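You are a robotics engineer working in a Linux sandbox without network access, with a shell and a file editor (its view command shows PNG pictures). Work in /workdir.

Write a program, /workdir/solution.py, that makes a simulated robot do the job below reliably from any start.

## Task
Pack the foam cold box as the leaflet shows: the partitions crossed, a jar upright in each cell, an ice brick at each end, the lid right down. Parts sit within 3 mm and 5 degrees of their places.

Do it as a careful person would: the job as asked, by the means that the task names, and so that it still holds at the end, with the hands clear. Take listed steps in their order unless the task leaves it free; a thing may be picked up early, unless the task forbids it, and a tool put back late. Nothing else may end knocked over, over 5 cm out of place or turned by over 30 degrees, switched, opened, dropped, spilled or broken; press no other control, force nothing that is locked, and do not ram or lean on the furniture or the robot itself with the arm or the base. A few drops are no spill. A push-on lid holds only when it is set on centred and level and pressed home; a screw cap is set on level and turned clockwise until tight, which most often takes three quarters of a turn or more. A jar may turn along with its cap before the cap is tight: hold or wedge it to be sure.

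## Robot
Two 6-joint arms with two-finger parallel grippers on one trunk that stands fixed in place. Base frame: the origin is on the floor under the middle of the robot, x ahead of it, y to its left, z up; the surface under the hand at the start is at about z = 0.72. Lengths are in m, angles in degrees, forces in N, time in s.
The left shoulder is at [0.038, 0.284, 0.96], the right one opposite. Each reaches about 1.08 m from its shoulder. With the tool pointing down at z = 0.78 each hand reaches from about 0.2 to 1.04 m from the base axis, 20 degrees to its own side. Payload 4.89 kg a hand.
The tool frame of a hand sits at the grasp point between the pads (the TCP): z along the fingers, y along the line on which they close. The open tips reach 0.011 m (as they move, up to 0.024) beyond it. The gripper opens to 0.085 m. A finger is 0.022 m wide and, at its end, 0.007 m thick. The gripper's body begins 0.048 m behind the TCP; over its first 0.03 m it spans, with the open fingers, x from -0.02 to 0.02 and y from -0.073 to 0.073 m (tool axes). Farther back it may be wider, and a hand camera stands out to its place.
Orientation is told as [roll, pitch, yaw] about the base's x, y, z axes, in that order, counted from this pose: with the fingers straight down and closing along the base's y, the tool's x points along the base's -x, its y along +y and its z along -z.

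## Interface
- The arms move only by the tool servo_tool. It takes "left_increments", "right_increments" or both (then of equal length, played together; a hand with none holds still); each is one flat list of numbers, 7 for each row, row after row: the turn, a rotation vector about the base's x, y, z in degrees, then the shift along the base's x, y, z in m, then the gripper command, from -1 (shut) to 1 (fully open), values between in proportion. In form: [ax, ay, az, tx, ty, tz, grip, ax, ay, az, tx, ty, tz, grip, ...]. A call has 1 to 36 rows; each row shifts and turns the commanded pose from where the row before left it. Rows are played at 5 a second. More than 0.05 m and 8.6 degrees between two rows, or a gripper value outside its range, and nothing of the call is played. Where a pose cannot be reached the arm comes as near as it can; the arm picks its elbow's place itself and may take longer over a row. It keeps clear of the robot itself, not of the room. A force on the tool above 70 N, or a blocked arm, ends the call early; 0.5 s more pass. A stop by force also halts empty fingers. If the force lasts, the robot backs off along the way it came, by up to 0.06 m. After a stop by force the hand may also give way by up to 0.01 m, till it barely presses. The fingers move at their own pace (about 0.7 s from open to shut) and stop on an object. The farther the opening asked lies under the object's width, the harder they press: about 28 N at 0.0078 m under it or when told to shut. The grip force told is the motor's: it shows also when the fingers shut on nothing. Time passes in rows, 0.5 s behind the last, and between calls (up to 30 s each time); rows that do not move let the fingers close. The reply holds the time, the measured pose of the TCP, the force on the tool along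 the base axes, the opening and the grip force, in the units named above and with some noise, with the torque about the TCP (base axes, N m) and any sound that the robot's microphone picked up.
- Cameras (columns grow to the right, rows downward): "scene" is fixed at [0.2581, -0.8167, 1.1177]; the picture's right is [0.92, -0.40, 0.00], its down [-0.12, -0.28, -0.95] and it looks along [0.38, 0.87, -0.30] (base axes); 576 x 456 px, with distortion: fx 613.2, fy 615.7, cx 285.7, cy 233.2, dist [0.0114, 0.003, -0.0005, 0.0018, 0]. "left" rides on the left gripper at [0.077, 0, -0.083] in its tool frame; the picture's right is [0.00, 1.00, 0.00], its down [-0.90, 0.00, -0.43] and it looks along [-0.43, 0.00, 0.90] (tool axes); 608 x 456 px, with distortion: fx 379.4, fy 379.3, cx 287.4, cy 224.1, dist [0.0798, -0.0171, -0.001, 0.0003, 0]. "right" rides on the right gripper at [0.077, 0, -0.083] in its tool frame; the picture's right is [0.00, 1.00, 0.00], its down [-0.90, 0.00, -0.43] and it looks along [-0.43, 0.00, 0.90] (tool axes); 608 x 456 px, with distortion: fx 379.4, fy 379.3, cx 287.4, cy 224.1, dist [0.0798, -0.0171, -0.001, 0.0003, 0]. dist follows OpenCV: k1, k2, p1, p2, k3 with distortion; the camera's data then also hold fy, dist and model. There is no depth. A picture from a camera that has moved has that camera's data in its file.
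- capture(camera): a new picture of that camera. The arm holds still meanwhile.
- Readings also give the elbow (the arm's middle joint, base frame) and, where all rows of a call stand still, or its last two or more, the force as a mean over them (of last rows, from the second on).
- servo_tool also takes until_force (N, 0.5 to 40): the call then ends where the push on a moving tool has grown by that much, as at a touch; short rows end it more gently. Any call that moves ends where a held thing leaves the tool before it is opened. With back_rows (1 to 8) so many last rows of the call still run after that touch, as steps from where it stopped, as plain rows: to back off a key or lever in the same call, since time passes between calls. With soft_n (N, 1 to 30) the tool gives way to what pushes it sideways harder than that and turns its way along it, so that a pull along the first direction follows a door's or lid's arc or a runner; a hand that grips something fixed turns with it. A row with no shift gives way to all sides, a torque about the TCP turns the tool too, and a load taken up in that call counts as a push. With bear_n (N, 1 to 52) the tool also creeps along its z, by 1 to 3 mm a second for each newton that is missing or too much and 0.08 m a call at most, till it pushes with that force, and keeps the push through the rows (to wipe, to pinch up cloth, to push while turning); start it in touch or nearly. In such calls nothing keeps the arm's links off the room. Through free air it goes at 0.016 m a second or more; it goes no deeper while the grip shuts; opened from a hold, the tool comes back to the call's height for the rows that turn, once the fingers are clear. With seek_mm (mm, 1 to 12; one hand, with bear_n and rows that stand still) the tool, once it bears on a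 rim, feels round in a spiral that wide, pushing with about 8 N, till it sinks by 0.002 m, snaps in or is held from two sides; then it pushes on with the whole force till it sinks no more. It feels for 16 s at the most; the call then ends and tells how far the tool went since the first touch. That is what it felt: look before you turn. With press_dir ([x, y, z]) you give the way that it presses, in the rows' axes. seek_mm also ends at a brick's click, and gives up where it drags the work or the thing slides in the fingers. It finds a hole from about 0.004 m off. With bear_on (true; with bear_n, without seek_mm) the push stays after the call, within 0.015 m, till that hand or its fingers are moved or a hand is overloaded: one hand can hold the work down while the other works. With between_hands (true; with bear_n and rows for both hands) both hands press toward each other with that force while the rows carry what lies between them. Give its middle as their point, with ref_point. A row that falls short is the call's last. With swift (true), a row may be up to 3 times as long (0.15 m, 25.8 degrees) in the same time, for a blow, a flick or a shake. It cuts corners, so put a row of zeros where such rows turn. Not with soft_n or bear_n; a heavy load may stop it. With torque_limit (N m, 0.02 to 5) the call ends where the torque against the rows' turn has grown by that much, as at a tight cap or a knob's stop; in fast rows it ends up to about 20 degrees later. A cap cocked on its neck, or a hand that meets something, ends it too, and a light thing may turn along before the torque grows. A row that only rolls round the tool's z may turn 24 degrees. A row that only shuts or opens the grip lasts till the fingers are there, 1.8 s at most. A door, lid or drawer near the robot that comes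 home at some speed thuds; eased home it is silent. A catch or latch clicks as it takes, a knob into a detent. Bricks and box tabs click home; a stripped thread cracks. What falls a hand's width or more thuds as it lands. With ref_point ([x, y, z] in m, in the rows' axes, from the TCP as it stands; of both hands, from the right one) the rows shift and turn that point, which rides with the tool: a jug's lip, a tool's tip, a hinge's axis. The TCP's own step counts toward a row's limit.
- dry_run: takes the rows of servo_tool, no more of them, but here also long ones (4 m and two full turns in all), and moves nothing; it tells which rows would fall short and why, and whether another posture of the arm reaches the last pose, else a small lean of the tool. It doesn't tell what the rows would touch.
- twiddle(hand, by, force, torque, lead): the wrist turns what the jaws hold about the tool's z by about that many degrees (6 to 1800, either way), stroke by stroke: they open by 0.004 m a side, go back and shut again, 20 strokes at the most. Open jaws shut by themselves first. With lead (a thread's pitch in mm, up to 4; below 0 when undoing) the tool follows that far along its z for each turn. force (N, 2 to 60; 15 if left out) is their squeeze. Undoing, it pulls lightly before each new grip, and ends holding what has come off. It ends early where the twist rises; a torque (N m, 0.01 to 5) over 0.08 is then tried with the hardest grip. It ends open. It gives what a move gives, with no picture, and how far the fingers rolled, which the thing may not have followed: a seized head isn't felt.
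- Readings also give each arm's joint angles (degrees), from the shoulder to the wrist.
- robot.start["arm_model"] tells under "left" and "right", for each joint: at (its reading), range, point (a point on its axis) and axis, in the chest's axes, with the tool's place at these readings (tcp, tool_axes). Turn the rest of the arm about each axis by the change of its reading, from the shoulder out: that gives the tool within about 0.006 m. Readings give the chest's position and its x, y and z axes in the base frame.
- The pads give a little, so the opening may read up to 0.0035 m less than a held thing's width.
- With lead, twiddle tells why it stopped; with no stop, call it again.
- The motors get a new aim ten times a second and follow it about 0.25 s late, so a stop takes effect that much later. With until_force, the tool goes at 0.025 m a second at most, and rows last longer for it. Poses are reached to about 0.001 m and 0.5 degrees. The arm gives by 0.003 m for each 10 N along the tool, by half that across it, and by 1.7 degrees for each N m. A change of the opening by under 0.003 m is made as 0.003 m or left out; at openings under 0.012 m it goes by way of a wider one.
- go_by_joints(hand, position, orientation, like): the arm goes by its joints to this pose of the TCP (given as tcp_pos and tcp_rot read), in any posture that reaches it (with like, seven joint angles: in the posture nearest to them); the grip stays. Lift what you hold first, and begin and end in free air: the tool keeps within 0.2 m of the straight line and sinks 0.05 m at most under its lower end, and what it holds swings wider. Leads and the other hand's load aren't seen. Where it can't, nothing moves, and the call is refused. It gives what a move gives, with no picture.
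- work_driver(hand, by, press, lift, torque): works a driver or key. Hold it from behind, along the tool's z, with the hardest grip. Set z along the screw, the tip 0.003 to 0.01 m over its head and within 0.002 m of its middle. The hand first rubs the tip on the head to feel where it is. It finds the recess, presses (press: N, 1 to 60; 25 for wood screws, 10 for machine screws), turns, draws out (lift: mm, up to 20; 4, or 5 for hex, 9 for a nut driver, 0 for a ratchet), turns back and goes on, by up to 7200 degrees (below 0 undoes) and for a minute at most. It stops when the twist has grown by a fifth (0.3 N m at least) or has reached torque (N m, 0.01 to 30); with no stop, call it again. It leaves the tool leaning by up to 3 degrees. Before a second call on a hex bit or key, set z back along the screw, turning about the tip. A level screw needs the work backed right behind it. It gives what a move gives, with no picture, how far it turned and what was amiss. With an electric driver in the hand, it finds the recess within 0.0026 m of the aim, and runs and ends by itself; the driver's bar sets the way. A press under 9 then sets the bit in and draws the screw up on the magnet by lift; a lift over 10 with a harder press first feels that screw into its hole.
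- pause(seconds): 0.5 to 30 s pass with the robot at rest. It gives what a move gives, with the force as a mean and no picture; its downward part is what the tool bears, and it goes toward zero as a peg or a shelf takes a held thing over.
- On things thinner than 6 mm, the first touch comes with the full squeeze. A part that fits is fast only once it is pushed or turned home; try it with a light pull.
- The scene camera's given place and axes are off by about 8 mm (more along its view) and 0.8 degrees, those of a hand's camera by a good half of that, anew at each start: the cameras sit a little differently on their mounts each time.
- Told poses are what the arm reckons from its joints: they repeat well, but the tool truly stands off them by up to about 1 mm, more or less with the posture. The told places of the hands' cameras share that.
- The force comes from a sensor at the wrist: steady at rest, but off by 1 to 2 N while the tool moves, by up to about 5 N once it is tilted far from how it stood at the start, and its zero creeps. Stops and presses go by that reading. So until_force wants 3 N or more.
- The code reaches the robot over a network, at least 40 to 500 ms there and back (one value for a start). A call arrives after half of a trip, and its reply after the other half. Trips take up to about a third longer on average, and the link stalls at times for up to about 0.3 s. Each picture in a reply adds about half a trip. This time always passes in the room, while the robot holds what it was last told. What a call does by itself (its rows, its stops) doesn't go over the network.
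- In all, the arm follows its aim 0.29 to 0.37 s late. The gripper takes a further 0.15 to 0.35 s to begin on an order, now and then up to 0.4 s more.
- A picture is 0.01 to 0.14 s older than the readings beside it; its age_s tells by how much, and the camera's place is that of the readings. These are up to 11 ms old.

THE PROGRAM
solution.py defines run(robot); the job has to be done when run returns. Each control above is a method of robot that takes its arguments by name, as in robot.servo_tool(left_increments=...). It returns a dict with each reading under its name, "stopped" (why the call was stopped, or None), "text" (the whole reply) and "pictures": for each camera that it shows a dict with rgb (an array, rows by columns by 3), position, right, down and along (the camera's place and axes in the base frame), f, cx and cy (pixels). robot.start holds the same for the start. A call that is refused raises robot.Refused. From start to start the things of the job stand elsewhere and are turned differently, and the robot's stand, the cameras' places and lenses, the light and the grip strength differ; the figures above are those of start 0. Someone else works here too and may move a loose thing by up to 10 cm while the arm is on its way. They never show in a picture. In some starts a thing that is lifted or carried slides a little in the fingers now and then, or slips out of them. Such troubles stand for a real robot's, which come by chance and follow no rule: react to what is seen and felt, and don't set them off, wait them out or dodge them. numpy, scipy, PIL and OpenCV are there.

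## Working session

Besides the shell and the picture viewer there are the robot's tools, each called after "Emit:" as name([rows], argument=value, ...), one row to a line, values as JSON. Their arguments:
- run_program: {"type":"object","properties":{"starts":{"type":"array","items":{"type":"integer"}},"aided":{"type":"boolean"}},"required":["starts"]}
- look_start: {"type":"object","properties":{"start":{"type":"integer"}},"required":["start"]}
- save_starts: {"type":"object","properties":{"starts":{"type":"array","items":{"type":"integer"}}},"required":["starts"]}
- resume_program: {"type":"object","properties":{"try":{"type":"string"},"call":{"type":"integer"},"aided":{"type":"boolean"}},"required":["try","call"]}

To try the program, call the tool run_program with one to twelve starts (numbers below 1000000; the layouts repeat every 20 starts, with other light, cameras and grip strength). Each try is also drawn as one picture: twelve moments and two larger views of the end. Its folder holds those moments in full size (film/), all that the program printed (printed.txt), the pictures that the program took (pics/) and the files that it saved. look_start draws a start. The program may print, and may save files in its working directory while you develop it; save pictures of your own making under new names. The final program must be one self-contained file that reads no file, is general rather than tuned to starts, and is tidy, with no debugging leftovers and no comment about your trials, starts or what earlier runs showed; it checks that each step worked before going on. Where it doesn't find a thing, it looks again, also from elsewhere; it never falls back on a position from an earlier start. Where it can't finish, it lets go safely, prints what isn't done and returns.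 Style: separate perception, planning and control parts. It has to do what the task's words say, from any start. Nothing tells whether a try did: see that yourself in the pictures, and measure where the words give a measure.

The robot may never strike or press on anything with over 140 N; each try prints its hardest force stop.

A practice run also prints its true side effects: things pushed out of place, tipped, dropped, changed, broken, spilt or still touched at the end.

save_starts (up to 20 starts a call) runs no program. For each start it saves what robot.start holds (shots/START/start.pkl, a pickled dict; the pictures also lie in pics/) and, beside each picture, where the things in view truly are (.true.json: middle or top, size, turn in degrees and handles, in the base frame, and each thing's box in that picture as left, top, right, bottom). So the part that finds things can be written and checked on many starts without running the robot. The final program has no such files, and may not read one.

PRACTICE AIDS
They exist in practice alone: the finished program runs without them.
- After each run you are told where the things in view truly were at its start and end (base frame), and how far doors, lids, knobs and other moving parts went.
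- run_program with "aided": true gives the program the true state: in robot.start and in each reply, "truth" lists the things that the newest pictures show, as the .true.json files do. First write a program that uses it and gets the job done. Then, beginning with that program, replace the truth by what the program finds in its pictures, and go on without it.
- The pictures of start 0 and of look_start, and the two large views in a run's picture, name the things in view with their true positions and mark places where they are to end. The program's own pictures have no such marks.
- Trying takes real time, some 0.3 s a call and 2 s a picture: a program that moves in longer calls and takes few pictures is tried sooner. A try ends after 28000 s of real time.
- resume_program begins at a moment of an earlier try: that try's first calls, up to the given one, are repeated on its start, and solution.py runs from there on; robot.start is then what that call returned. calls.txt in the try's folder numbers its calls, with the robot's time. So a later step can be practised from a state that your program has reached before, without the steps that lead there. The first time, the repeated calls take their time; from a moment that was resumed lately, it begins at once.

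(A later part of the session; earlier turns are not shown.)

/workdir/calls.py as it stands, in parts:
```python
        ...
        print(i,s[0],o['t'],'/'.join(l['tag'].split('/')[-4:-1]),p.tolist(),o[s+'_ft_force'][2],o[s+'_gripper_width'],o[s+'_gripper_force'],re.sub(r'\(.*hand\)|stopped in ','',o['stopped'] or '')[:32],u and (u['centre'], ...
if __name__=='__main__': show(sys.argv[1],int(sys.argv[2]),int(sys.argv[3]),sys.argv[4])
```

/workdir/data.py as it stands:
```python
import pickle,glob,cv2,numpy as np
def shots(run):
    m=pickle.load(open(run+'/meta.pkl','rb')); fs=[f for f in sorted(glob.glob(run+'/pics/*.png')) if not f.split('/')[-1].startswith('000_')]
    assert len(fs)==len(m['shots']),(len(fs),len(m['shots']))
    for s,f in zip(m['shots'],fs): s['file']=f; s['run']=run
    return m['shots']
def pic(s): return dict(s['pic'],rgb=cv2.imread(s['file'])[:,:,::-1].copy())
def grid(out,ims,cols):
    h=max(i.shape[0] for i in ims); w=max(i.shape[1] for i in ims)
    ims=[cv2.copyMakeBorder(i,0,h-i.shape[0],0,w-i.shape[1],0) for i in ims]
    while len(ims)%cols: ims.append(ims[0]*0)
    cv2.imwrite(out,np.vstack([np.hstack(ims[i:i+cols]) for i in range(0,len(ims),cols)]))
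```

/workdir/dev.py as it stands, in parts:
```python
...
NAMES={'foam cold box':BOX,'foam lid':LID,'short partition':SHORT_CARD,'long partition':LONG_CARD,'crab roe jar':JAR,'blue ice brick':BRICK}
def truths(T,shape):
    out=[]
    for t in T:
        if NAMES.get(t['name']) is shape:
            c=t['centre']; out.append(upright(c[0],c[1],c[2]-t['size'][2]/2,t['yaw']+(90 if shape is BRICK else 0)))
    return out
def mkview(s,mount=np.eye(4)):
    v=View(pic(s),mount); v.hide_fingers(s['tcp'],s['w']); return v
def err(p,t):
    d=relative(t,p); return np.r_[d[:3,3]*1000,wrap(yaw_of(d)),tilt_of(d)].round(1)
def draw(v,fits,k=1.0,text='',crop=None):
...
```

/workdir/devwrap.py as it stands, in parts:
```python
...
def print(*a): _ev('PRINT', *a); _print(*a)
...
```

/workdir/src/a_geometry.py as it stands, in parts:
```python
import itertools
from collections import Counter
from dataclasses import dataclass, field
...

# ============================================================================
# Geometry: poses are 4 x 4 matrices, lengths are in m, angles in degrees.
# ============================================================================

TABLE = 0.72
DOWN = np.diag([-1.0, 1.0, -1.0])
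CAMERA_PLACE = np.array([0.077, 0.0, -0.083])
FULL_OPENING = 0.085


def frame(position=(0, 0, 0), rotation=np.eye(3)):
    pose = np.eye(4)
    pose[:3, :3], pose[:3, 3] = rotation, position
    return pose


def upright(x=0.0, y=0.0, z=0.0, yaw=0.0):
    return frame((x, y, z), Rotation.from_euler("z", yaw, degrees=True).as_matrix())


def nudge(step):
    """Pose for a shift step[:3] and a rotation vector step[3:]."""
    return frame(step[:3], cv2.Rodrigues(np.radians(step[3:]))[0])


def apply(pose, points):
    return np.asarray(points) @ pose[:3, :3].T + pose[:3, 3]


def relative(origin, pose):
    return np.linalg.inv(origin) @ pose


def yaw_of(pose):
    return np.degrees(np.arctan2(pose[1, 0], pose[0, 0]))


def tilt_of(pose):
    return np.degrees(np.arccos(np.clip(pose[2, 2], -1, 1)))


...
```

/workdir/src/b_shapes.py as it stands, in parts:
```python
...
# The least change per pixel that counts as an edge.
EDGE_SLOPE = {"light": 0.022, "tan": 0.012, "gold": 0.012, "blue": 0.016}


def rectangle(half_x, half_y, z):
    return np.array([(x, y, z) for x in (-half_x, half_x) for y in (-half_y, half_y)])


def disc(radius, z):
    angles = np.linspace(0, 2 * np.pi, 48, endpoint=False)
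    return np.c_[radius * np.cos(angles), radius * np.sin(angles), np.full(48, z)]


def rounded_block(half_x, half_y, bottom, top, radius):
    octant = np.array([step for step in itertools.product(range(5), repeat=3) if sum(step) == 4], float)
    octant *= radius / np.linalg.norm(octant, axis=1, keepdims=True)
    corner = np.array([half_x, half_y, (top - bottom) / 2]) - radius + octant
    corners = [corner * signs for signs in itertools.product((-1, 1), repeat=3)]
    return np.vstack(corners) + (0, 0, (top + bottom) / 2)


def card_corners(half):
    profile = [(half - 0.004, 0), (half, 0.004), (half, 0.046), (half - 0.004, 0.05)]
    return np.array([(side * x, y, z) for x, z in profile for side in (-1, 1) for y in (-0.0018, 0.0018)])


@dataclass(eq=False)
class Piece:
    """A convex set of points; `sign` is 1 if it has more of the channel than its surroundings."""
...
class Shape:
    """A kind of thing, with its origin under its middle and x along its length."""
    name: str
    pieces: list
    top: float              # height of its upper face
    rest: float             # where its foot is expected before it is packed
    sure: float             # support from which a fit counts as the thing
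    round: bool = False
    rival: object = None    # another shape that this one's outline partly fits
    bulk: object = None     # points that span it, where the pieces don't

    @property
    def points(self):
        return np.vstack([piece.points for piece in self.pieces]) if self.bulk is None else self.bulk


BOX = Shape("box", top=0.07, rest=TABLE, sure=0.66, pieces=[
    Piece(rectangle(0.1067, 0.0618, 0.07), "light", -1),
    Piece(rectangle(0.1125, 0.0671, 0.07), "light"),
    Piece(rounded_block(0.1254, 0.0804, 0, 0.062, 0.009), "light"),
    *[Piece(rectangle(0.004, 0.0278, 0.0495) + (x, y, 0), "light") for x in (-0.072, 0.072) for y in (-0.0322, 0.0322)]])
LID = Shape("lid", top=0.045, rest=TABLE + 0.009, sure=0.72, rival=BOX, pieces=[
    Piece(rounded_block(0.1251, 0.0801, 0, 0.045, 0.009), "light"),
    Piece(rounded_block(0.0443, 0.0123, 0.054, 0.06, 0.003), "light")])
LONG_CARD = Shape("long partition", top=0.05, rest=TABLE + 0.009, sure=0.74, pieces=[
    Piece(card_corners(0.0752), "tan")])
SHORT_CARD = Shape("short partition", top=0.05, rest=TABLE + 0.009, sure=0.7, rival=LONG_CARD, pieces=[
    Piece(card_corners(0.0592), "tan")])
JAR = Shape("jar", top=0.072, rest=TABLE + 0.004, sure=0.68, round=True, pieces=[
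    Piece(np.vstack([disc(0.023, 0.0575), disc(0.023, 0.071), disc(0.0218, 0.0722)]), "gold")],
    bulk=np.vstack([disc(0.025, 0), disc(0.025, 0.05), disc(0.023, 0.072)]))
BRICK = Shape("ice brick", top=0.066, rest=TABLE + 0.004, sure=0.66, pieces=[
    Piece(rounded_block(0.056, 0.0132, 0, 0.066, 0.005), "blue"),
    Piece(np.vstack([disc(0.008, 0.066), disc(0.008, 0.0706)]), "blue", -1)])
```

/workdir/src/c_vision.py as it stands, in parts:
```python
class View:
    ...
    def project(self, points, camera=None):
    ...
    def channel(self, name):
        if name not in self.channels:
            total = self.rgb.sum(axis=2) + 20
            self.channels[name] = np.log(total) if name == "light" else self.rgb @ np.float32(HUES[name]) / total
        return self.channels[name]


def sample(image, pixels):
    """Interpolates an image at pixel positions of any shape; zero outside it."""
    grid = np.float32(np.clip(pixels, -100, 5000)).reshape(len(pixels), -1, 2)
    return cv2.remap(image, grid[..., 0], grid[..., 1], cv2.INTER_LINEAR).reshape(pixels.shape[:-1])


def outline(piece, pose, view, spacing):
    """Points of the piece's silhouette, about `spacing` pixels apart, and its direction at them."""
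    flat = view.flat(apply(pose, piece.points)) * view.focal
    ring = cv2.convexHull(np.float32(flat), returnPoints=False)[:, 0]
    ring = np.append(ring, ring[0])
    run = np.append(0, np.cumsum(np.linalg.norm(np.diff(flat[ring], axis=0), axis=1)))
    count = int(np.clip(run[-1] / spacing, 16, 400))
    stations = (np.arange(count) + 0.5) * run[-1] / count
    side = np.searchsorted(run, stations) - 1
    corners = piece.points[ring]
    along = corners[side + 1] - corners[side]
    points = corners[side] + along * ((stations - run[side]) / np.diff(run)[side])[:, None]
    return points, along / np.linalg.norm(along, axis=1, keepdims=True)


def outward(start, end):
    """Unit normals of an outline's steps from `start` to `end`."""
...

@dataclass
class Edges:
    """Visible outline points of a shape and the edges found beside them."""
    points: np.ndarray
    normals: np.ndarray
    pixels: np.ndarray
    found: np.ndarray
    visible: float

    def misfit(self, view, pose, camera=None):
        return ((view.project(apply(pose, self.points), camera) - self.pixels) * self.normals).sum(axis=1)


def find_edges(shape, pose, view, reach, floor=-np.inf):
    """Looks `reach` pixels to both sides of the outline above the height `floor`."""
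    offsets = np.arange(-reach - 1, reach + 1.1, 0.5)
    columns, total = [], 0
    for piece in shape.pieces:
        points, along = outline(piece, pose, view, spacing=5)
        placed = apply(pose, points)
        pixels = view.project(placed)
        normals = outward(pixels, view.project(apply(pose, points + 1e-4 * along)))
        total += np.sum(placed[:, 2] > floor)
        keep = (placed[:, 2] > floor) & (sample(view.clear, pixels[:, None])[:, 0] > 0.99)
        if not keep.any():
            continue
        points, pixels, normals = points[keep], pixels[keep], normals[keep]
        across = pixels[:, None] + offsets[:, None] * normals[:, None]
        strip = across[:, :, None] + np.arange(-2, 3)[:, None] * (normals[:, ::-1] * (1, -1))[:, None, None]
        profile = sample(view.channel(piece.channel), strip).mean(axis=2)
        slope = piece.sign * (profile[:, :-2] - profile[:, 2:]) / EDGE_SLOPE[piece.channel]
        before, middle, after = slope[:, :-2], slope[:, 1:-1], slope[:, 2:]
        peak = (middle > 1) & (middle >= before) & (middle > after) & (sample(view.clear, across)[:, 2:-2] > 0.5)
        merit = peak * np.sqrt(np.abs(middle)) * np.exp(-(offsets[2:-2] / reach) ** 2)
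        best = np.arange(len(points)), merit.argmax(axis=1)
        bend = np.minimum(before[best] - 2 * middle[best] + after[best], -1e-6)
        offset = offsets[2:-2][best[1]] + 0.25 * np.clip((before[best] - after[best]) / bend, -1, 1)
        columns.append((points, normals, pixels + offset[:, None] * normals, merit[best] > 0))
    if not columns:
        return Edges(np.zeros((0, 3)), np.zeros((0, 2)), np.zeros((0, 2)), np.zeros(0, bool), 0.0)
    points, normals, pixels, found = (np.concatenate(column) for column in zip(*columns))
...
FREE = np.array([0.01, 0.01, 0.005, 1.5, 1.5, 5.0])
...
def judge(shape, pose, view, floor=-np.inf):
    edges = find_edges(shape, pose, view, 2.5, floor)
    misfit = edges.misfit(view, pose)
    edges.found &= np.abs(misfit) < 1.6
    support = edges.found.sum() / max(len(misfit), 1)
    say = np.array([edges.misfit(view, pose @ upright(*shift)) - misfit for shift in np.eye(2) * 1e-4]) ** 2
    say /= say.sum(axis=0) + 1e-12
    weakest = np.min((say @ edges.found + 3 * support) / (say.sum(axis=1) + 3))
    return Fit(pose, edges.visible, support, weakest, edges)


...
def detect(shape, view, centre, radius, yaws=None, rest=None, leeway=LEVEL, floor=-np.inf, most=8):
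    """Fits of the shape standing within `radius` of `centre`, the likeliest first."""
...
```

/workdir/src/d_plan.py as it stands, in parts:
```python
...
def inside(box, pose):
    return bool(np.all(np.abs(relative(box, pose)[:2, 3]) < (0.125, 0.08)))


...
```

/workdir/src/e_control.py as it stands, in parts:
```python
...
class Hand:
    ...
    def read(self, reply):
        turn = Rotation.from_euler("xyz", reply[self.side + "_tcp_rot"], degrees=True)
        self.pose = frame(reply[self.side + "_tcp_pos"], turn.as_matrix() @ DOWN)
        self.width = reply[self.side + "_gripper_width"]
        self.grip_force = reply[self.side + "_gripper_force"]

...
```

View /workdir/tmp/a.png

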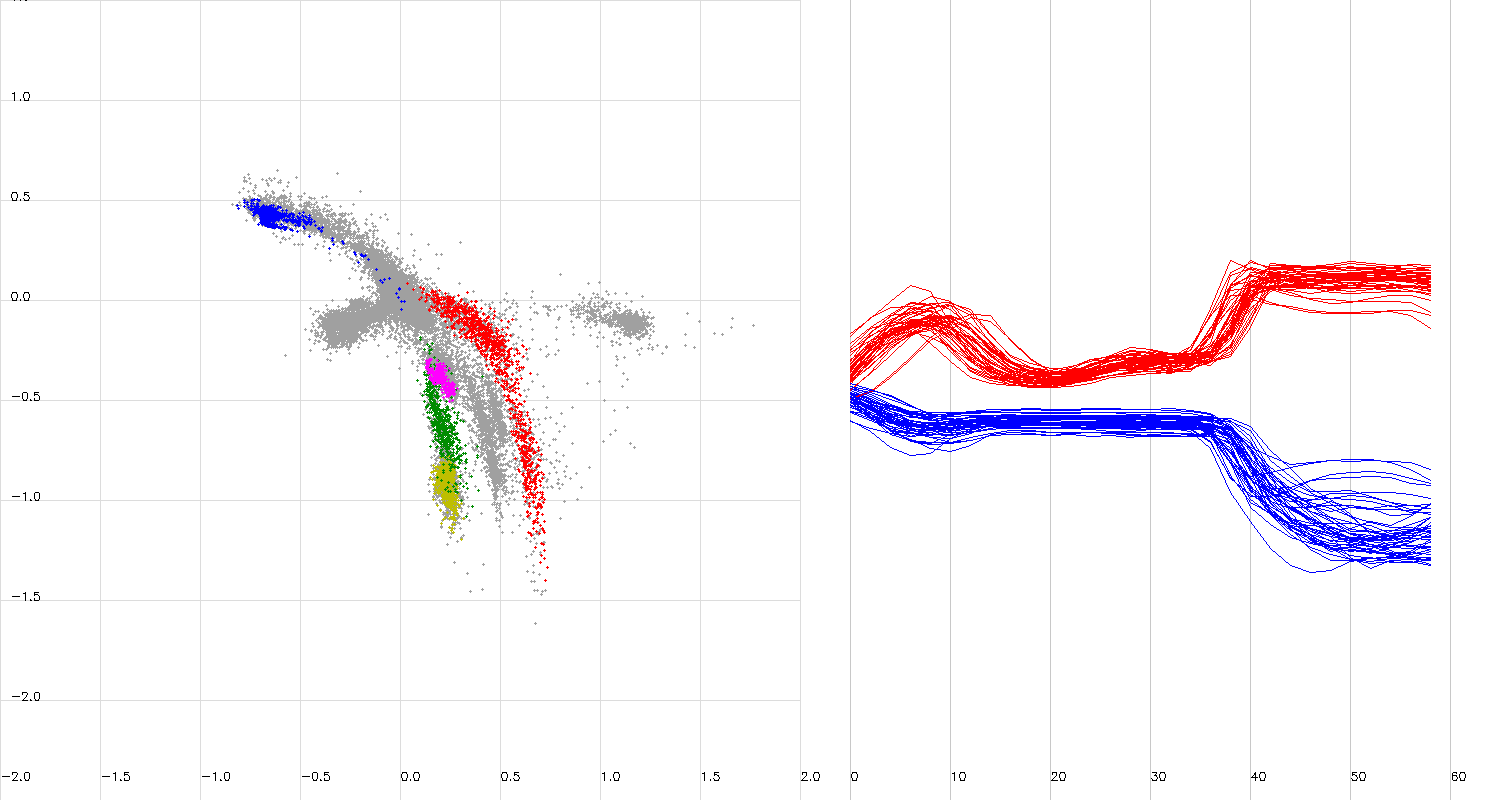

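```bash
cd /workdir && cat t10.py; cat > t12.py <<'E'
from dev import *
for r in ('35','36','31','37'):
  S=shots('runs/011_start'+r)
  for k,s in enumerate(S[:16]):
    if 'box' in s['name'] or 'calib' in s['name']:
        T=truths(s['truth'],BOX)
        if not T or 'box_guesses' in s['name']: continue
        v=mkview(s,s['mount']); t=T[0]
        c=[f for dz in (-.012,-.008,-.004,0,.004,.008,.012) for f in detect(BOX,v,t[:3,3],0.024,yaws=yaw_of(t)+np.arange(-3,4,1.5),rest=TABLE+dz,leeway=FREE,most=1)]
        if not c: continue
        f=max(c,key=lambda f:f.support)
        px=v.project(apply(f.pose,f.edges.points)); b=sample(v.rgb.max(2),px[:,None])[:,0]; nf=~f.edges.found
        print(r,k,s['side'],s['name'][-30:],'s%.2f w%.2f'%(f.support,f.weakest),err(f.pose,t),'unfound',np.percentile(b[nf],[25,50,75]).round(),'found',np.percentile(b[~nf],[25,50,75]).round(), sorted([round(g.support,2) for g in c])[::-1])
E
python3 t12.py
```

```text
from dev import *
B=shots('runs/011_start36'); A=shots('runs/011_start35')
ims=[]
for s in B[1:6]+A[1:2]:
    v=mkview(s,s['mount']); t=truths(s['truth'],BOX)[0]
    fs=[f for dz in np.arange(-.012,.013,.004) for f in detect(BOX,v,t[:3,3],0.024,yaw_of(t)+np.arange(-3,4,1.5),TABLE+dz,FREE,most=2)]
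    f=max(fs,key=lambda f:f.support); print(err(f.pose,t),round(f.support,2),round(f.weakest,2),s['pic'].get('age_s'),np.round(s['pic']['dist'],3),s['tcp'][:3,3])
    ims.append(draw(v,[f]))
grid('tmp/a.png',ims,3)
35 1 right ibrate/find_box/look_from/look s0.58 w0.49 [ 4.3 -4.   2.4  0.   0.8] unfound [235. 254. 255.] found [183. 204. 221.] [np.float64(0.58), np.float64(0.57), np.float64(0.57), np.float64(0.57), np.float64(0.44), np.float64(0.43), np.float64(0.4)]
35 3 right ibrate/find_box/look_from/look s0.56 w0.52 [ 4.6 -3.8  2.4 -0.1  0.8] unfound [253. 255. 255.] found [188. 216. 226.] [np.float64(0.56), np.float64(0.56), np.float64(0.56), np.float64(0.55), np.float64(0.43), np.float64(0.42), np.float64(0.35)]
35 4 right ibrate/find_box/look_from/look s0.56 w0.50 [ 4.3 -4.   1.7 -0.   0.7] unfound [254. 255. 255.] found [186. 215. 231.] [np.float64(0.56), np.float64(0.56), np.float64(0.56), np.float64(0.56), np.float64(0.42), np.float64(0.39), np.float64(0.36)]
35 6 right ibrate/find_box/look_from/look s0.53 w0.47 [ 4.4 -3.8  2.4 -0.1  0.8] unfound [252. 255. 255.] found [192. 216. 225.] [np.float64(0.53), np.float64(0.53), np.float64(0.53), np.float64(0.52), np.float64(0.42), np.float64(0.42), np.float64(0.37)]
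35 8 right ibrate/find_box/look_from/look s0.57 w0.48 [ 4.3 -4.2  2.5  0.1  0.8] unfound [237. 255. 255.] found [184. 205. 222.] [np.float64(0.57), np.float64(0.57), np.float64(0.56), np.float64(0.56), np.float64(0.44), np.float64(0.41), np.float64(0.37)]
35 10 right ibrate/find_box/look_from/look s0.59 w0.52 [ 4.4 -4.1  2.1  0.1  0.8] unfound [246. 255. 255.] found [170. 204. 224.] [np.float64(0.59), np.float64(0.59), np.float64(0.59), np.float64(0.59), np.float64(0.47), np.float64(0.45), np.float64(0.42)]
35 14 right ibrate/find_box/look_from/look s0.59 w0.51 [ 4.1 -4.1  2.2  0.   0.7] unfound [248. 255. 255.] found [179. 205. 226.] [np.float64(0.59), np.float64(0.59), np.float64(0.59), np.float64(0.58), np.float64(0.42), np.float64(0.39), np.float64(0.36)]
36 1 right ibrate/find_box/look_from/look s0.84 w0.75 [ 3.5  5.3 -5.3 -0.6  0.3] unfound [ 93. 106. 135.] found [113. 130. 159.] [np.float64(0.84), np.float64(0.84), np.float64(0.84), np.float64(0.84), np.float64(0.84), np.float64(0.54), np.float64(0.43)]
36 2 right calibrate/look_from/look s0.82 w0.80 [-1.5  3.2  0.6 -0.5  0.1] unfound [116. 145. 176.] found [115. 132. 162.] [np.float64(0.82), np.float64(0.82), np.float64(0.82), np.float64(0.82), np.float64(0.82), np.float64(0.5), np.float64(0.45)]
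36 3 right calibrate/look_from/look s0.71 w0.59 [ 0.2 -0.9  0.7 -0.5  0.2] unfound [120. 131. 203.] found [128. 158. 177.] [np.float64(0.71), np.float64(0.71), np.float64(0.62), np.float64(0.58), np.float64(0.52), np.float64(0.5), np.float64(0.28)]
36 4 right calibrate/look_from/look s0.79 w0.76 [-0.3 -0.8 -0.1 -0.4  1.1] unfound [114. 130. 166.] found [ 93. 123. 153.] [np.float64(0.79), np.float64(0.79), np.float64(0.79), np.float64(0.79), np.float64(0.79), np.float64(0.79), np.float64(0.54)]
36 5 right calibrate/look_from/look s0.85 w0.81 [ 0.7 -0.1  0.4 -0.4  0.8] unfound [ 98. 108. 129.] found [ 97. 118. 148.] [np.float64(0.85), np.float64(0.85), np.float64(0.85), np.float64(0.58), np.float64(0.54), np.float64(0.53), np.float64(0.42)]
36 6 right ibrate/find_box/look_from/look s0.84 w0.76 [ 3.4  5.4 -5.2 -0.6  0.4] unfound [110. 117. 143.] found [116. 134. 167.] [np.float64(0.84), np.float64(0.84), np.float64(0.84), np.float64(0.84), np.float64(0.84), np.float64(0.55), np.float64(0.52)]
36 7 right calibrate/look_from/look s0.81 w0.78 [-1.9  3.2  0.4 -0.6  0.1] unfound [116. 143. 172.] found [112. 128. 160.] [np.float64(0.81), np.float64(0.81), np.float64(0.81), np.float64(0.81), np.float64(0.81), np.float64(0.5), np.float64(0.44)]
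36 8 right calibrate/look_from/look s0.71 w0.59 [ 0.  -0.9  0.6 -0.4  0.2] unfound [ 99. 112. 170.] found [108. 133. 152.] [np.float64(0.71), np.float64(0.7), np.float64(0.61), np.float64(0.58), np.float64(0.51), np.float64(0.49), np.float64(0.42)]
36 9 right calibrate/look_from/look s0.78 w0.75 [-0.6 -1.  -0.1 -0.4  1.1] unfound [120. 140. 172.] found [ 96. 127. 158.] [np.float64(0.78), np.float64(0.78), np.float64(0.78), np.float64(0.78), np.float64(0.78), np.float64(0.78), np.float64(0.53)]
36 10 right calibrate/look_from/look s0.84 w0.78 [ 0.3  0.1  0.3 -0.3  0.6] unfound [112. 122. 148.] found [114. 135. 171.] [np.float64(0.84), np.float64(0.84), np.float64(0.84), np.float64(0.51), np.float64(0.49), np.float64(0.49), np.float64(0.44)]
36 11 right ibrate/find_box/look_from/look s0.84 w0.77 [ 3.3  5.2 -5.3 -0.6  0.3] unfound [106. 110. 140.] found [113. 130. 161.] [np.float64(0.84), np.float64(0.84), np.float64(0.84), np.float64(0.84), np.float64(0.84), np.float64(0.52), np.float64(0.44)]
36 12 right calibrate/look_from/look s0.82 w0.79 [-1.7  3.3  0.5 -0.6  0.1] unfound [118. 146. 175.] found [117. 134. 164.] [np.float64(0.82), np.float64(0.82), np.float64(0.82), np.float64(0.81), np.float64(0.81), np.float64(0.5), np.float64(0.45)]
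36 13 right calibrate/look_from/look s0.74 w0.63 [ 0.1  1.  -0.3 -0.3  3. ] unfound [108. 148. 183.] found [101. 134. 159.] [np.float64(0.74), np.float64(0.69), np.float64(0.56), np.float64(0.52), np.float64(0.5), np.float64(0.48), np.float64(0.41)]
36 14 right calibrate/look_from/look s0.79 w0.76 [-0.4 -1.   0.5 -0.5  1.2] unfound [115. 134. 166.] found [ 93. 121. 154.] [np.float64(0.79), np.float64(0.79), np.float64(0.79), np.float64(0.79), np.float64(0.78), np.float64(0.78), np.float64(0.51)]
36 15 right calibrate/look_from/look s0.84 w0.77 [ 0.3 -0.1  0.5 -0.4  0.8] unfound [109. 118. 142.] found [107. 128. 161.] [np.float64(0.84), np.float64(0.84), np.float64(0.84), np.float64(0.58), np.float64(0.52), np.float64(0.5), np.float64(0.4)]
31 1 right ibrate/find_box/look_from/look s0.82 w0.70 [ 5.3  1.1 -7.5 -0.2  0.7] unfound [ 89. 100. 110.] found [140. 160. 190.] [np.float64(0.82), np.float64(0.82), np.float64(0.82), np.float64(0.82), np.float64(0.53), np.float64(0.46), np.float64(0.44)]
31 2 right calibrate/look_from/look s0.84 w0.82 [ 2.5  4.2  0.3 -0.2  0.7] unfound [ 82.  97. 182.] found [122. 139. 169.] [np.float64(0.84), np.float64(0.84), np.float64(0.84), np.float64(0.84), np.float64(0.84), np.float64(0.84), np.float64(0.53)]
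31 3 right calibrate/look_from/look s0.77 w0.59 [ 0.4  0.2  0.9 -0.1  0.2] unfound [ 82. 116. 173.] found [132. 146. 167.] [np.float64(0.77), np.float64(0.74), np.float64(0.64), np.float64(0.56), np.float64(0.55), np.float64(0.53), np.float64(0.3)]
31 4 right calibrate/look_from/look s0.79 w0.72 [ 0.1 -0.3  0.1 -0.3  0.2] unfound [ 74.  78. 112.] found [ 82. 132. 160.] [np.float64(0.79), np.float64(0.79), np.float64(0.78), np.float64(0.78), np.float64(0.78), np.float64(0.78), np.float64(0.5)]
31 5 right calibrate/look_from/look s0.81 w0.72 [ 0.3  0.5  0.  -0.2  0.1] unfound [ 82.  89. 110.] found [118. 140. 175.] [np.float64(0.81), np.float64(0.81), np.float64(0.81), np.float64(0.55), np.float64(0.42), np.float64(0.38), np.float64(0.37)]
31 6 left ibrate/find_box/look_from/look s0.82 w0.72 [-3.4 -0.6 -4.8  0.1  0.5] unfound [ 73.  81. 107.] found [129. 157. 181.] [np.float64(0.82), np.float64(0.81), np.float64(0.81), np.float64(0.81), np.float64(0.59), np.float64(0.46), np.float64(0.37)]
31 7 left calibrate/look_from/look s0.86 w0.85 [ 1.3 -3.   0.3  0.2  0.5] unfound [ 77.  80. 111.] found [122. 145. 170.] [np.float64(0.86), np.float64(0.86), np.float64(0.86), np.float64(0.86), np.float64(0.86), np.float64(0.86), np.float64(0.58)]
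31 8 left calibrate/look_from/look s0.80 w0.66 [-0.1 -0.2  0.5  0.1  0.3] unfound [ 81. 118. 143.] found [138. 165. 184.] [np.float64(0.8), np.float64(0.74), np.float64(0.65), np.float64(0.59), np.float64(0.57), np.float64(0.55), np.float64(0.36)]
31 9 left calibrate/look_from/look s0.85 w0.84 [-0.3  0.4 -0.1  0.1  0.1] unfound [ 69.  87. 213.] found [108. 142. 176.] [np.float64(0.85), np.float64(0.84), np.float64(0.84), np.float64(0.84), np.float64(0.84), np.float64(0.84), np.float64(0.57)]
31 10 left calibrate/look_from/look s0.81 w0.73 [-0.1  0.2  0.   0.1  0.2] unfound [ 73.  82. 112.] found [120. 154. 184.] [np.float64(0.81), np.float64(0.81), np.float64(0.81), np.float64(0.68), np.float64(0.54), np.float64(0.49), np.float64(0.39)]
31 11 left to_box/find_box/look_from/look s0.80 w0.70 [-0.3  0.3 -0.   0.1  0.1] unfound [ 67.  76. 100.] found [128. 152. 177.] [np.float64(0.8), np.float64(0.8), np.float64(0.8), np.float64(0.8), np.float64(0.8), np.float64(0.66), np.float64(0.36)]
31 12 left t/look_into_box/look_from/look s0.87 w0.85 [-0.2  0.   0.2  0.2  0.2] unfound [ 55.  66. 101.] found [130. 150. 167.] [np.float64(0.87), np.float64(0.87), np.float64(0.87), np.float64(0.61), np.float64(0.56), np.float64(0.48), np.float64(0.39)]
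31 13 left t/look_into_box/look_from/look s0.86 w0.84 [-0.4  0.3  0.4  0.2  0.1] unfound [70. 74. 94.] found [145. 172. 187.] [np.float64(0.86), np.float64(0.86), np.float64(0.73), np.float64(0.6), np.float64(0.55), np.float64(0.55), np.float64(0.47)]
37 1 right ibrate/find_box/look_from/look s0.86 w0.82 [-5.8 -0.8 -7.8  0.   0.3] unfound [119. 148. 186.] found [140. 159. 195.] [np.float64(0.86), np.float64(0.86), np.float64(0.86), np.float64(0.53), np.float64(0.51), np.float64(0.51), np.float64(0.42)]
37 2 right calibrate/look_from/look s0.88 w0.79 [ 0.5 -7.  -0.   0.   0.3] unfound [182. 189. 213.] found [132. 151. 182.] [np.float64(0.88), np.float64(0.88), np.float64(0.88), np.float64(0.88), np.float64(0.88), np.float64(0.88), np.float64(0.6)]
37 3 right calibrate/look_from/look s0.84 w0.82 [ 0.4 -0.2 -0.   0.   0.1] unfound [141. 152. 217.] found [153. 166. 196.] [np.float64(0.84), np.float64(0.84), np.float64(0.84), np.float64(0.52), np.float64(0.51), np.float64(0.46), np.float64(0.37)]
37 4 right calibrate/look_from/look s0.85 w0.82 [-0.2 -1.   0.2 -0.1  0.1] unfound [140. 165. 209.] found [118. 140. 176.] [np.float64(0.85), np.float64(0.85), np.float64(0.85), np.float64(0.85), np.float64(0.85), np.float64(0.85), np.float64(0.59)]
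37 5 right calibrate/look_from/look s0.86 w0.84 [ 0.2 -0.4  0.  -0.2  0.1] unfound [136. 147. 194.] found [125. 148. 186.] [np.float64(0.86), np.float64(0.86), np.float64(0.86), np.float64(0.55), np.float64(0.54), np.float64(0.52), np.float64(0.43)]
37 6 left ibrate/find_box/look_from/look s0.91 w0.90 [ -4.9 -11.6   0.7   0.4   0.2] unfound [133. 144. 181.] found [122. 150. 180.] [np.float64(0.91), np.float64(0.91), np.float64(0.91), np.float64(0.91), np.float64(0.69), np.float64(0.52), np.float64(0.41)]
37 7 left calibrate/look_from/look s0.88 w0.79 [ 9.2 -8.8  0.2  0.4  0.2] unfound [160. 171. 191.] found [118. 136. 164.] [np.float64(0.88), np.float64(0.88), np.float64(0.88), np.float64(0.88), np.float64(0.88), np.float64(0.88), np.float64(0.52)]
37 8 left calibrate/look_from/look s0.88 w0.87 [ 0.1 -0.3 -0.   0.2  0.3] unfound [128. 144. 180.] found [131. 148. 178.] [np.float64(0.88), np.float64(0.87), np.float64(0.87), np.float64(0.52), np.float64(0.49), np.float64(0.46), np.float64(0.43)]
37 9 left calibrate/look_from/look s0.87 w0.82 [-0.4 -0.   0.5  0.3  0.1] unfound [132. 193. 215.] found [129. 149. 177.] [np.float64(0.87), np.float64(0.87), np.float64(0.87), np.float64(0.86), np.float64(0.86), np.float64(0.55), np.float64(0.47)]
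37 10 left calibrate/look_from/look s0.85 w0.84 [ 0.3 -0.3 -0.   0.2  0.1] unfound [132. 139. 189.] found [119. 139. 173.] [np.float64(0.85), np.float64(0.85), np.float64(0.73), np.float64(0.63), np.float64(0.57), np.float64(0.5), np.float64(0.47)]
37 11 left to_box/find_box/look_from/look s0.89 w0.88 [ 0.  -0.  -0.1  0.2  0.2] unfound [135. 153. 186.] found [123. 146. 180.] [np.float64(0.89), np.float64(0.89), np.float64(0.89), np.float64(0.89), np.float64(0.64), np.float64(0.55), np.float64(0.48)]
37 12 left t/look_into_box/look_from/look s0.85 w0.77 [ 0.1 -0.3  0.3  0.1  0.2] unfound [137. 201. 221.] found [133. 153. 188.] [np.float64(0.85), np.float64(0.85), np.float64(0.85), np.float64(0.58), np.float64(0.54), np.float64(0.5), np.float64(0.39)]
37 13 left t/look_into_box/look_from/look s0.91 w0.90 [-0.  -0.1 -0.2  0.2  0.1] unfound [ 77. 127. 190.] found [130. 156. 181.] [np.float64(0.91), np.float64(0.91), np.float64(0.91), np.float64(0.74), np.float64(0.57), np.float64(0.57), np.float64(0.44)]
```

```bash
cd /workdir && python3 - <<'E'
import re
s=open('src/b_shapes.py').read()
s=s.replace('''EDGE_SLOPE = {"light": 0.022, "tan": 0.012, "gold": 0.012, "blue": 0.016}
''','''EDGE_SLOPE = {"light": 0.022, "tan": 0.012, "gold": 0.012, "blue": 0.016}
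# Colours as the logarithms of red and of blue over green: the two ends of each one's range, and its width.
PAINTS = {"pale": ((-0.08, 0.08), (0.12, 0.0), 0.16), "tan": ((0.15, -0.3), (0.27, -0.48), 0.09),
          "gold": ((0.17, -0.55), (0.27, -1.3), 0.11), "orange": ((0.45, -0.22), (0.74, -1.3), 0.13),
          "blue": ((-0.48, 0.38), (-1.0, 0.55), 0.24)}
''')
s=s.replace('''@dataclass(eq=False)
class Shape:''','''@dataclass
class Solid:
    """An upright block, or a cylinder if it has no half_y."""
    half_x: float
    half_y: float
    bottom: float
    top: float
    paint: str = "pale"
    x: float = 0.0
    y: float = 0.0

    def distance(self, points):
        """From its surface to the points; negative inside."""
        x, y, z = np.moveaxis(points - (self.x, self.y, (self.bottom + self.top) / 2), -1, 0)
        level = [np.abs(x) - self.half_x, np.abs(y) - self.half_y] if self.half_y else [np.hypot(x, y) - self.half_x]
        beyond = np.array(level + [np.abs(z) - (self.top - self.bottom) / 2])
        return np.linalg.norm(np.maximum(beyond, 0), axis=0) + np.minimum(beyond.max(axis=0), 0)


def distance_to(solids, points):
    return np.min([solid.distance(points) for solid in solids], axis=0)


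def skin(solids, spacing, middle=0.0):
    """Evenly spread points of a body's surface, with their normals and the numbers of their paints."""
    extent = np.max([(abs(solid.x) + solid.half_x, abs(solid.y) + (solid.half_y or solid.half_x),
                      max(solid.top - middle, middle - solid.bottom)) for solid in solids], axis=0)
    axes = [np.arange(-count, count + 1) * spacing for count in np.ceil(extent / spacing)]
    grid = np.stack(np.meshgrid(*axes), -1).reshape(-1, 3) + (0, 0, middle)
    points = grid[np.abs(distance_to(solids, grid) - 1e-6) < spacing / 2]
    normals = np.stack([distance_to(solids, points + step) - distance_to(solids, points - step)
                        for step in np.eye(3) * 1e-4], -1)
    normals /= np.linalg.norm(normals, axis=1, keepdims=True) + 1e-12
    points = points - normals * distance_to(solids, points)[:, None]
    paints = np.array([list(PAINTS).index(solid.paint) for solid in solids])
    return points, normals, paints[np.argmin([solid.distance(points) for solid in solids], axis=0)]


@dataclass(eq=False)
class Shape:''')
s=s.replace('''    pieces: list
    top''','''    pieces: list
    solids: list
    top''')
s=s.replace('''    bulk: object = None     # points that span it, where the pieces don't

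    @property
    def points(self):
        return np.vstack([piece.points for piece in self.pieces]) if self.bulk is None else self.bulk
''','''    bulk: object = None     # points that span it, where the pieces don't

    @property
    def points(self):
        return np.vstack([piece.points for piece in self.pieces]) if self.bulk is None else self.bulk

    @functools.cache
    def skin(self, spacing):
        return skin(self.solids, spacing, self.top / 2)
''')
s=s[:s.index('BOX = Shape')]+'''BOX = Shape("box", top=0.07, rest=TABLE, sure=0.66, pieces=[
    Piece(rectangle(0.1067, 0.0618, 0.07), "light", -1),
    Piece(rectangle(0.1125, 0.0671, 0.07), "light"),
    Piece(rounded_block(0.1254, 0.0804, 0, 0.062, 0.009), "light"),
    *[Piece(rectangle(0.004, 0.0278, 0.0495) + (x, y, 0), "light") for x in (-0.072, 0.072) for y in (-0.0322, 0.0322)]],
    solids=[Solid(0.125, 0.08, 0, 0.014)] + [solid for side in (-1, 1) for solid in (
        Solid(0.009, 0.08, 0, 0.061, x=side * 0.116), Solid(0.003, 0.067, 0, 0.07, x=side * 0.11),
        Solid(0.125, 0.009, 0, 0.061, y=side * 0.071), Solid(0.112, 0.003, 0, 0.07, y=side * 0.065),
        Solid(0.004, 0.07, 0, 0.0495, x=side * 0.072))])
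LID = Shape("lid", top=0.045, rest=TABLE + 0.009, sure=0.72, rival=BOX, pieces=[
    Piece(rounded_block(0.1251, 0.0801, 0, 0.045, 0.009), "light"),
    Piece(rounded_block(0.0443, 0.0123, 0.054, 0.06, 0.003), "light")],
    solids=[Solid(0.125, 0.08, 0, 0.045), Solid(0.044, 0.012, 0, 0.06)])
LONG_CARD = Shape("long partition", top=0.05, rest=TABLE + 0.009, sure=0.74, pieces=[
    Piece(card_corners(0.0752), "tan")],
    solids=[Solid(0.075, 0.0018, 0, 0.05, "tan")])
SHORT_CARD = Shape("short partition", top=0.05, rest=TABLE + 0.009, sure=0.7, rival=LONG_CARD, pieces=[
    Piece(card_corners(0.0592), "tan")],
    solids=[Solid(0.059, 0.0018, 0, 0.05, "tan")])
JAR = Shape("jar", top=0.072, rest=TABLE + 0.004, sure=0.68, round=True, pieces=[
    Piece(np.vstack([disc(0.023, 0.0575), disc(0.023, 0.071), disc(0.0218, 0.0722)]), "gold")],
    bulk=np.vstack([disc(0.025, 0), disc(0.025, 0.05), disc(0.023, 0.072)]),
    solids=[Solid(0.0244, 0, 0, 0.05, "orange"), Solid(0.022, 0, 0.04, 0.06, "orange"),
            Solid(0.025, 0, 0.012, 0.038), Solid(0.023, 0, 0.0575, 0.072, "gold")])
BRICK = Shape("ice brick", top=0.066, rest=TABLE + 0.004, sure=0.66, pieces=[
    Piece(rounded_block(0.056, 0.0132, 0, 0.066, 0.005), "blue"),
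    Piece(np.vstack([disc(0.008, 0.066), disc(0.008, 0.0706)]), "blue", -1)],
    solids=[Solid(0.0552, 0.0126, 0.0006, 0.0654, "blue"), Solid(0.008, 0, 0.06, 0.0706)])
'''
open('src/b_shapes.py','w').write(s)
s=open('src/a_geometry.py').read()
s=s.replace("import itertools\n","import copy\nimport functools\nimport itertools\n")
open('src/a_geometry.py','w').write(s)

s=open('src/c_vision.py').read()
s=s.replace('''        return self.channels[name]

''','''        return self.channels[name]

    @functools.cached_property
    def paints(self):
        """How much each pixel looks like each paint, from -1 to 1; near 0 where it is too dark to tell."""
        levels = np.log(self.rgb + 6)
        colour = levels[..., ::2] - levels[..., 1:2]
        brightness = self.rgb.sum(axis=2)
        neutral = (np.abs(colour).max(axis=2) < 0.35) & (brightness >= np.median(brightness))
        colour -= np.median(colour[neutral], axis=0) if neutral.any() else 0
        likeness = []
        for first, last, width in PAINTS.values():
            span, offset = np.subtract(last, first), colour - first
            offset = offset - np.clip(offset @ span / (span @ span), 0, 1)[..., None] * span
            likeness.append(2 / (1 + ((offset ** 2).sum(axis=2) / width ** 2) ** 3) - 1)
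        return np.float32(likeness * np.clip(brightness / 50 - 0.3, 0, 1))

    def without_parts(self):
        """The same view with everything hidden that has the colours of the jars and bricks."""
        vivid = cv2.morphologyEx(np.uint8(self.paints[2:].max(axis=0) > 0.3), cv2.MORPH_OPEN, np.ones((5, 5)))
        view = copy.copy(self)
        view.clear = self.clear * (cv2.dilate(cv2.morphologyEx(vivid, cv2.MORPH_CLOSE, np.ones((25, 25))), np.ones((5, 5))) == 0)
        return view

''',1)
s=s.replace('''    support = edges.found.sum() / max(len(misfit), 1)
    say = np.array([edges.misfit(view, pose @ upright(*shift)) - misfit for shift in np.eye(2) * 1e-4]) ** 2
    say /= say.sum(axis=0) + 1e-12
''','''    glare = sample(view.channel("light"), edges.pixels[:, None])[:, 0] > np.log(755) if len(misfit) else False
    weights = np.where(glare & ~edges.found, 0.33, 1.0)
    support = edges.found.sum() / max(weights.sum(), 1)
    say = np.array([edges.misfit(view, pose @ upright(*shift)) - misfit for shift in np.eye(2) * 1e-4]) ** 2
    say *= weights / (say.sum(axis=0) + 1e-12)
''')
s+='''

# ============================================================================
# Perception of a part that has fallen and may lie any way up: by its colours.
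# ============================================================================

def cloud(scene, spacing):
    """Surface points of a list of (shape, pose), and their paints."""
    return (np.vstack([apply(pose, shape.skin(spacing)[0]) for shape, pose in scene]),
            np.concatenate([shape.skin(spacing)[2] for shape, _ in scene]))


class Traces:
    """The colours in a view that the known scene does not account for, and how far off that scene is."""

    def __init__(self, view, scene):
        self.view, self.eye = view, view.pose[:3, 3]
        points, paints = cloud(scene, 0.002)
        ranges = np.linalg.norm(points - self.eye, axis=1)
        nearest = np.full(view.clear.shape, 1e5, np.float32)
        np.minimum.at(nearest, self.pixels(points), np.round(ranges * 1000) * 8 + paints)
        nearest = cv2.erode(nearest, np.ones((5, 5)))
        self.range = np.where(view.clear > 0.5, nearest // 8 / 1000, 0)
        self.likeness = view.paints * view.clear
        for paint in range(2, len(PAINTS)):
            expected = cv2.dilate(np.uint8(nearest % 8 == paint), np.ones((7, 7))) > 0
            self.likeness[paint, expected] = np.minimum(self.likeness[paint, expected], 0)

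    def pixels(self, points):
        """Rows and columns; what is out of the picture falls on its hidden border."""
        pixels = np.clip(self.view.project(points) + 0.5, 0, np.array(self.view.clear.shape[::-1]) - 1).astype(int)
        return pixels[..., 1], pixels[..., 0]

    def haze(self, shape, points):
        """How much of the shape's colours shows round each point."""
        paints = [paint for paint in set(shape.skin(0.009)[2]) if paint]
        return cv2.blur(np.float32(self.likeness[paints].max(axis=0) > 0.3), (41, 41))[self.pixels(points)]

    def compare(self, points, normals, paints):
        """The picture area that each point of a skin stands for, and how well its paint is matched."""
        sight = self.eye - points
        ranges = np.linalg.norm(sight, axis=-1)
        pixels = self.pixels(points)
        area = np.maximum((sight * normals).sum(axis=-1), 0) / ranges ** 3 * (ranges < self.range[pixels] + 0.008)
        return area, self.likeness[(paints, *pixels)]


def fit_fallen(shape, views, scene, centre, radius):
    """The pose of a part that is not in the known scene, within `radius` of `centre`; None if none shows."""
    traces = [Traces(view, scene) for view in views]
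    random = np.random.default_rng(0)
    middle = np.array([0, 0, shape.top / 2])

    def compare(places, turns, spacing):
        points, normals, paints = shape.skin(spacing)
        points = (points - middle) @ turns.mT + places[..., None, :]
        area, match = np.moveaxis([trace.compare(points, normals @ turns.mT, paints) for trace in traces], 1, 0)
        return area, match, paints, points[..., 2].min(axis=-1)

    def merit(places, turns, spacing):
        area, match, paints, lowest = compare(places, turns, spacing)
        gain = (area * np.minimum(match, np.where(paints, 1, 0.15))).sum(axis=(0, -1))
        return gain - np.abs(gain) * np.maximum(TABLE - lowest, 0) / 0.02

    places = random.uniform((*(centre[:2] - radius), TABLE + 0.013), (*(centre[:2] + radius), TABLE + 0.125), (40000, 3))
    pull = np.mean([trace.haze(shape, places) for trace in traces], axis=0)
    if pull.max() < 0.15:
        return None
    places = random.choice(places, 2000, p=pull ** 3 / np.sum(pull ** 3))
    turns = Rotation.random(len(places), random).as_matrix()
    merits = merit(places, turns, 0.009)
    for size, keep in zip(np.geomspace(1, 0.025, 32), np.geomspace(64, 2, 32).astype(int)):
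        best = np.argsort(-merits)[:keep]
        steps = random.normal(size=(keep, 24, 6)) * size
        steps[:, :2] = 0
        places = places[best, None] + 0.01 * steps[..., :3]
        turns = turns[best, None] @ Rotation.from_rotvec(0.35 * steps[..., 3:].reshape(-1, 3)).as_matrix().reshape(keep, -1, 3, 3)
        turns[:, 1] = turns[:, 1] @ DOWN
        merits = merit(places, turns, 0.009 if size > 0.25 else 0.004)
        best = np.arange(keep), merits.argmax(axis=1)
        places, turns, merits = places[best], turns[best], merits[best]
    place, turn = places[merits.argmax()], turns[merits.argmax()]
    area, match, paints, _ = compare(place, turn, 0.004)
    return frame(place - turn @ middle, turn), area, match, paints
'''
open('src/c_vision.py','w').write(s)
E
python3 -c "
import numpy,sys,scipy,cv2; print(numpy.__version__,sys.version,scipy.__version__,cv2.__version__)"; nproc
cat > t13.py <<'E'
from dev import *
def tpose(t,shape):
    c=t['centre']; return upright(c[0],c[1],c[2]-t['size'][2]/2,t['yaw']+(90 if shape is BRICK else 0))
def scene_of(S,skip=None):
    T={}
    for s in S:
        for t in s['truth']:
            if t['name'] in NAMES: T[t['name'],tuple(t['centre'])]=t
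    sc=[(NAMES[t['name']],tpose(t,NAMES[t['name']])) for t in T.values() if t['tilt']<3 and t is not skip and (skip is None or t['centre']!=skip['centre'])]
    return sc,[t for t in T.values() if t['tilt']>=3]
def overlay(v,shape,pose):
    im=draw(v,[])
    if pose is not None:
        p,n,k=shape.skin(.004); P=apply(pose,p); ok=((v.pose[:3,3]-P)*(n@pose[:3,:3].T)).sum(1)>0
        for q,c in zip(v.project(P[ok]),k[ok]): cv2.circle(im,tuple(np.round(q).astype(int)),1,[(255,0,255),(0,0,0),(0,255,0),(0,0,255),(0,255,255)][c],-1)
    return im
def report(shape,r):
    if r is None: return 'None'
    pose,area,match,paints=r
    return '%s tilt %.0f | '%(apply(pose,(0,0,.036 if shape is JAR else .0353)).round(4),tilt_of(pose))+' '.join('%s a%.0f m%.2f'%(list(PAINTS)[k][:2],area[:,paints==k].sum()/len(area),(area*match)[:,paints==k].sum()/(1e-9+area[:,paints==k].sum())) for k in sorted(set(paints)))
if __name__=='__main__':
  ims=[]
  for r,ks,shape in (('34',(53,54,55),JAR),('34',(58,),JAR),('38',(69,70),BRICK),('38',(77,),BRICK),('30',(61,62,63),BRICK)):
    S=shots('runs/011_start'+r); S=[S[k] for k in ks]; V=[mkview(s,s['mount']) for s in S]
    sc,st=scene_of(S); t0=time.time()
    res=fit_fallen(shape,V,sc,np.array(st[0]['centre'])+(.02,.02,0),.1 if len(ks)>1 else .25)
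    print(r,st[0]['centre'],st[0]['tilt'],report(shape,res),'%.1fs'%(time.time()-t0))
    ims+=[overlay(v,shape,res and res[0]) for v in V]
  grid('tmp/a.png',ims[:3]+ims[4:],3)
E
python3 t13.py
```

```text
2.3.5 3.13.15 (main, Aug  5 2026, 12:25:43) [GCC 15.3.0] 1.16.1 4.12.0
2
34 [0.634, -0.079, 0.77] 180 [ 0.6432 -0.0746  0.7679] tilt 159 | pa a211 m-0.32 go a21 m-0.94 or a2018 m0.82 2.0s
34 [0.634, -0.079, 0.77] 180 [ 0.6393 -0.0669  0.7772] tilt 147 | pa a1 m-0.51 go a3 m-1.00 or a617 m0.89 0.6s
38 [0.822, -0.259, 0.743] 89 [ 0.8203 -0.2527  0.749 ] tilt 96 | pa a50 m1.00 bl a6222 m0.75 1.7s
38 [0.822, -0.259, 0.743] 89 [ 0.8146 -0.2607  0.7562] tilt 103 | pa a17 m1.00 bl a1524 m0.78 0.9s
30 [0.696, 0.053, 0.803] 71 [0.6981 0.0516 0.8067] tilt 81 | pa a48 m0.83 bl a5724 m0.70 2.4s
```

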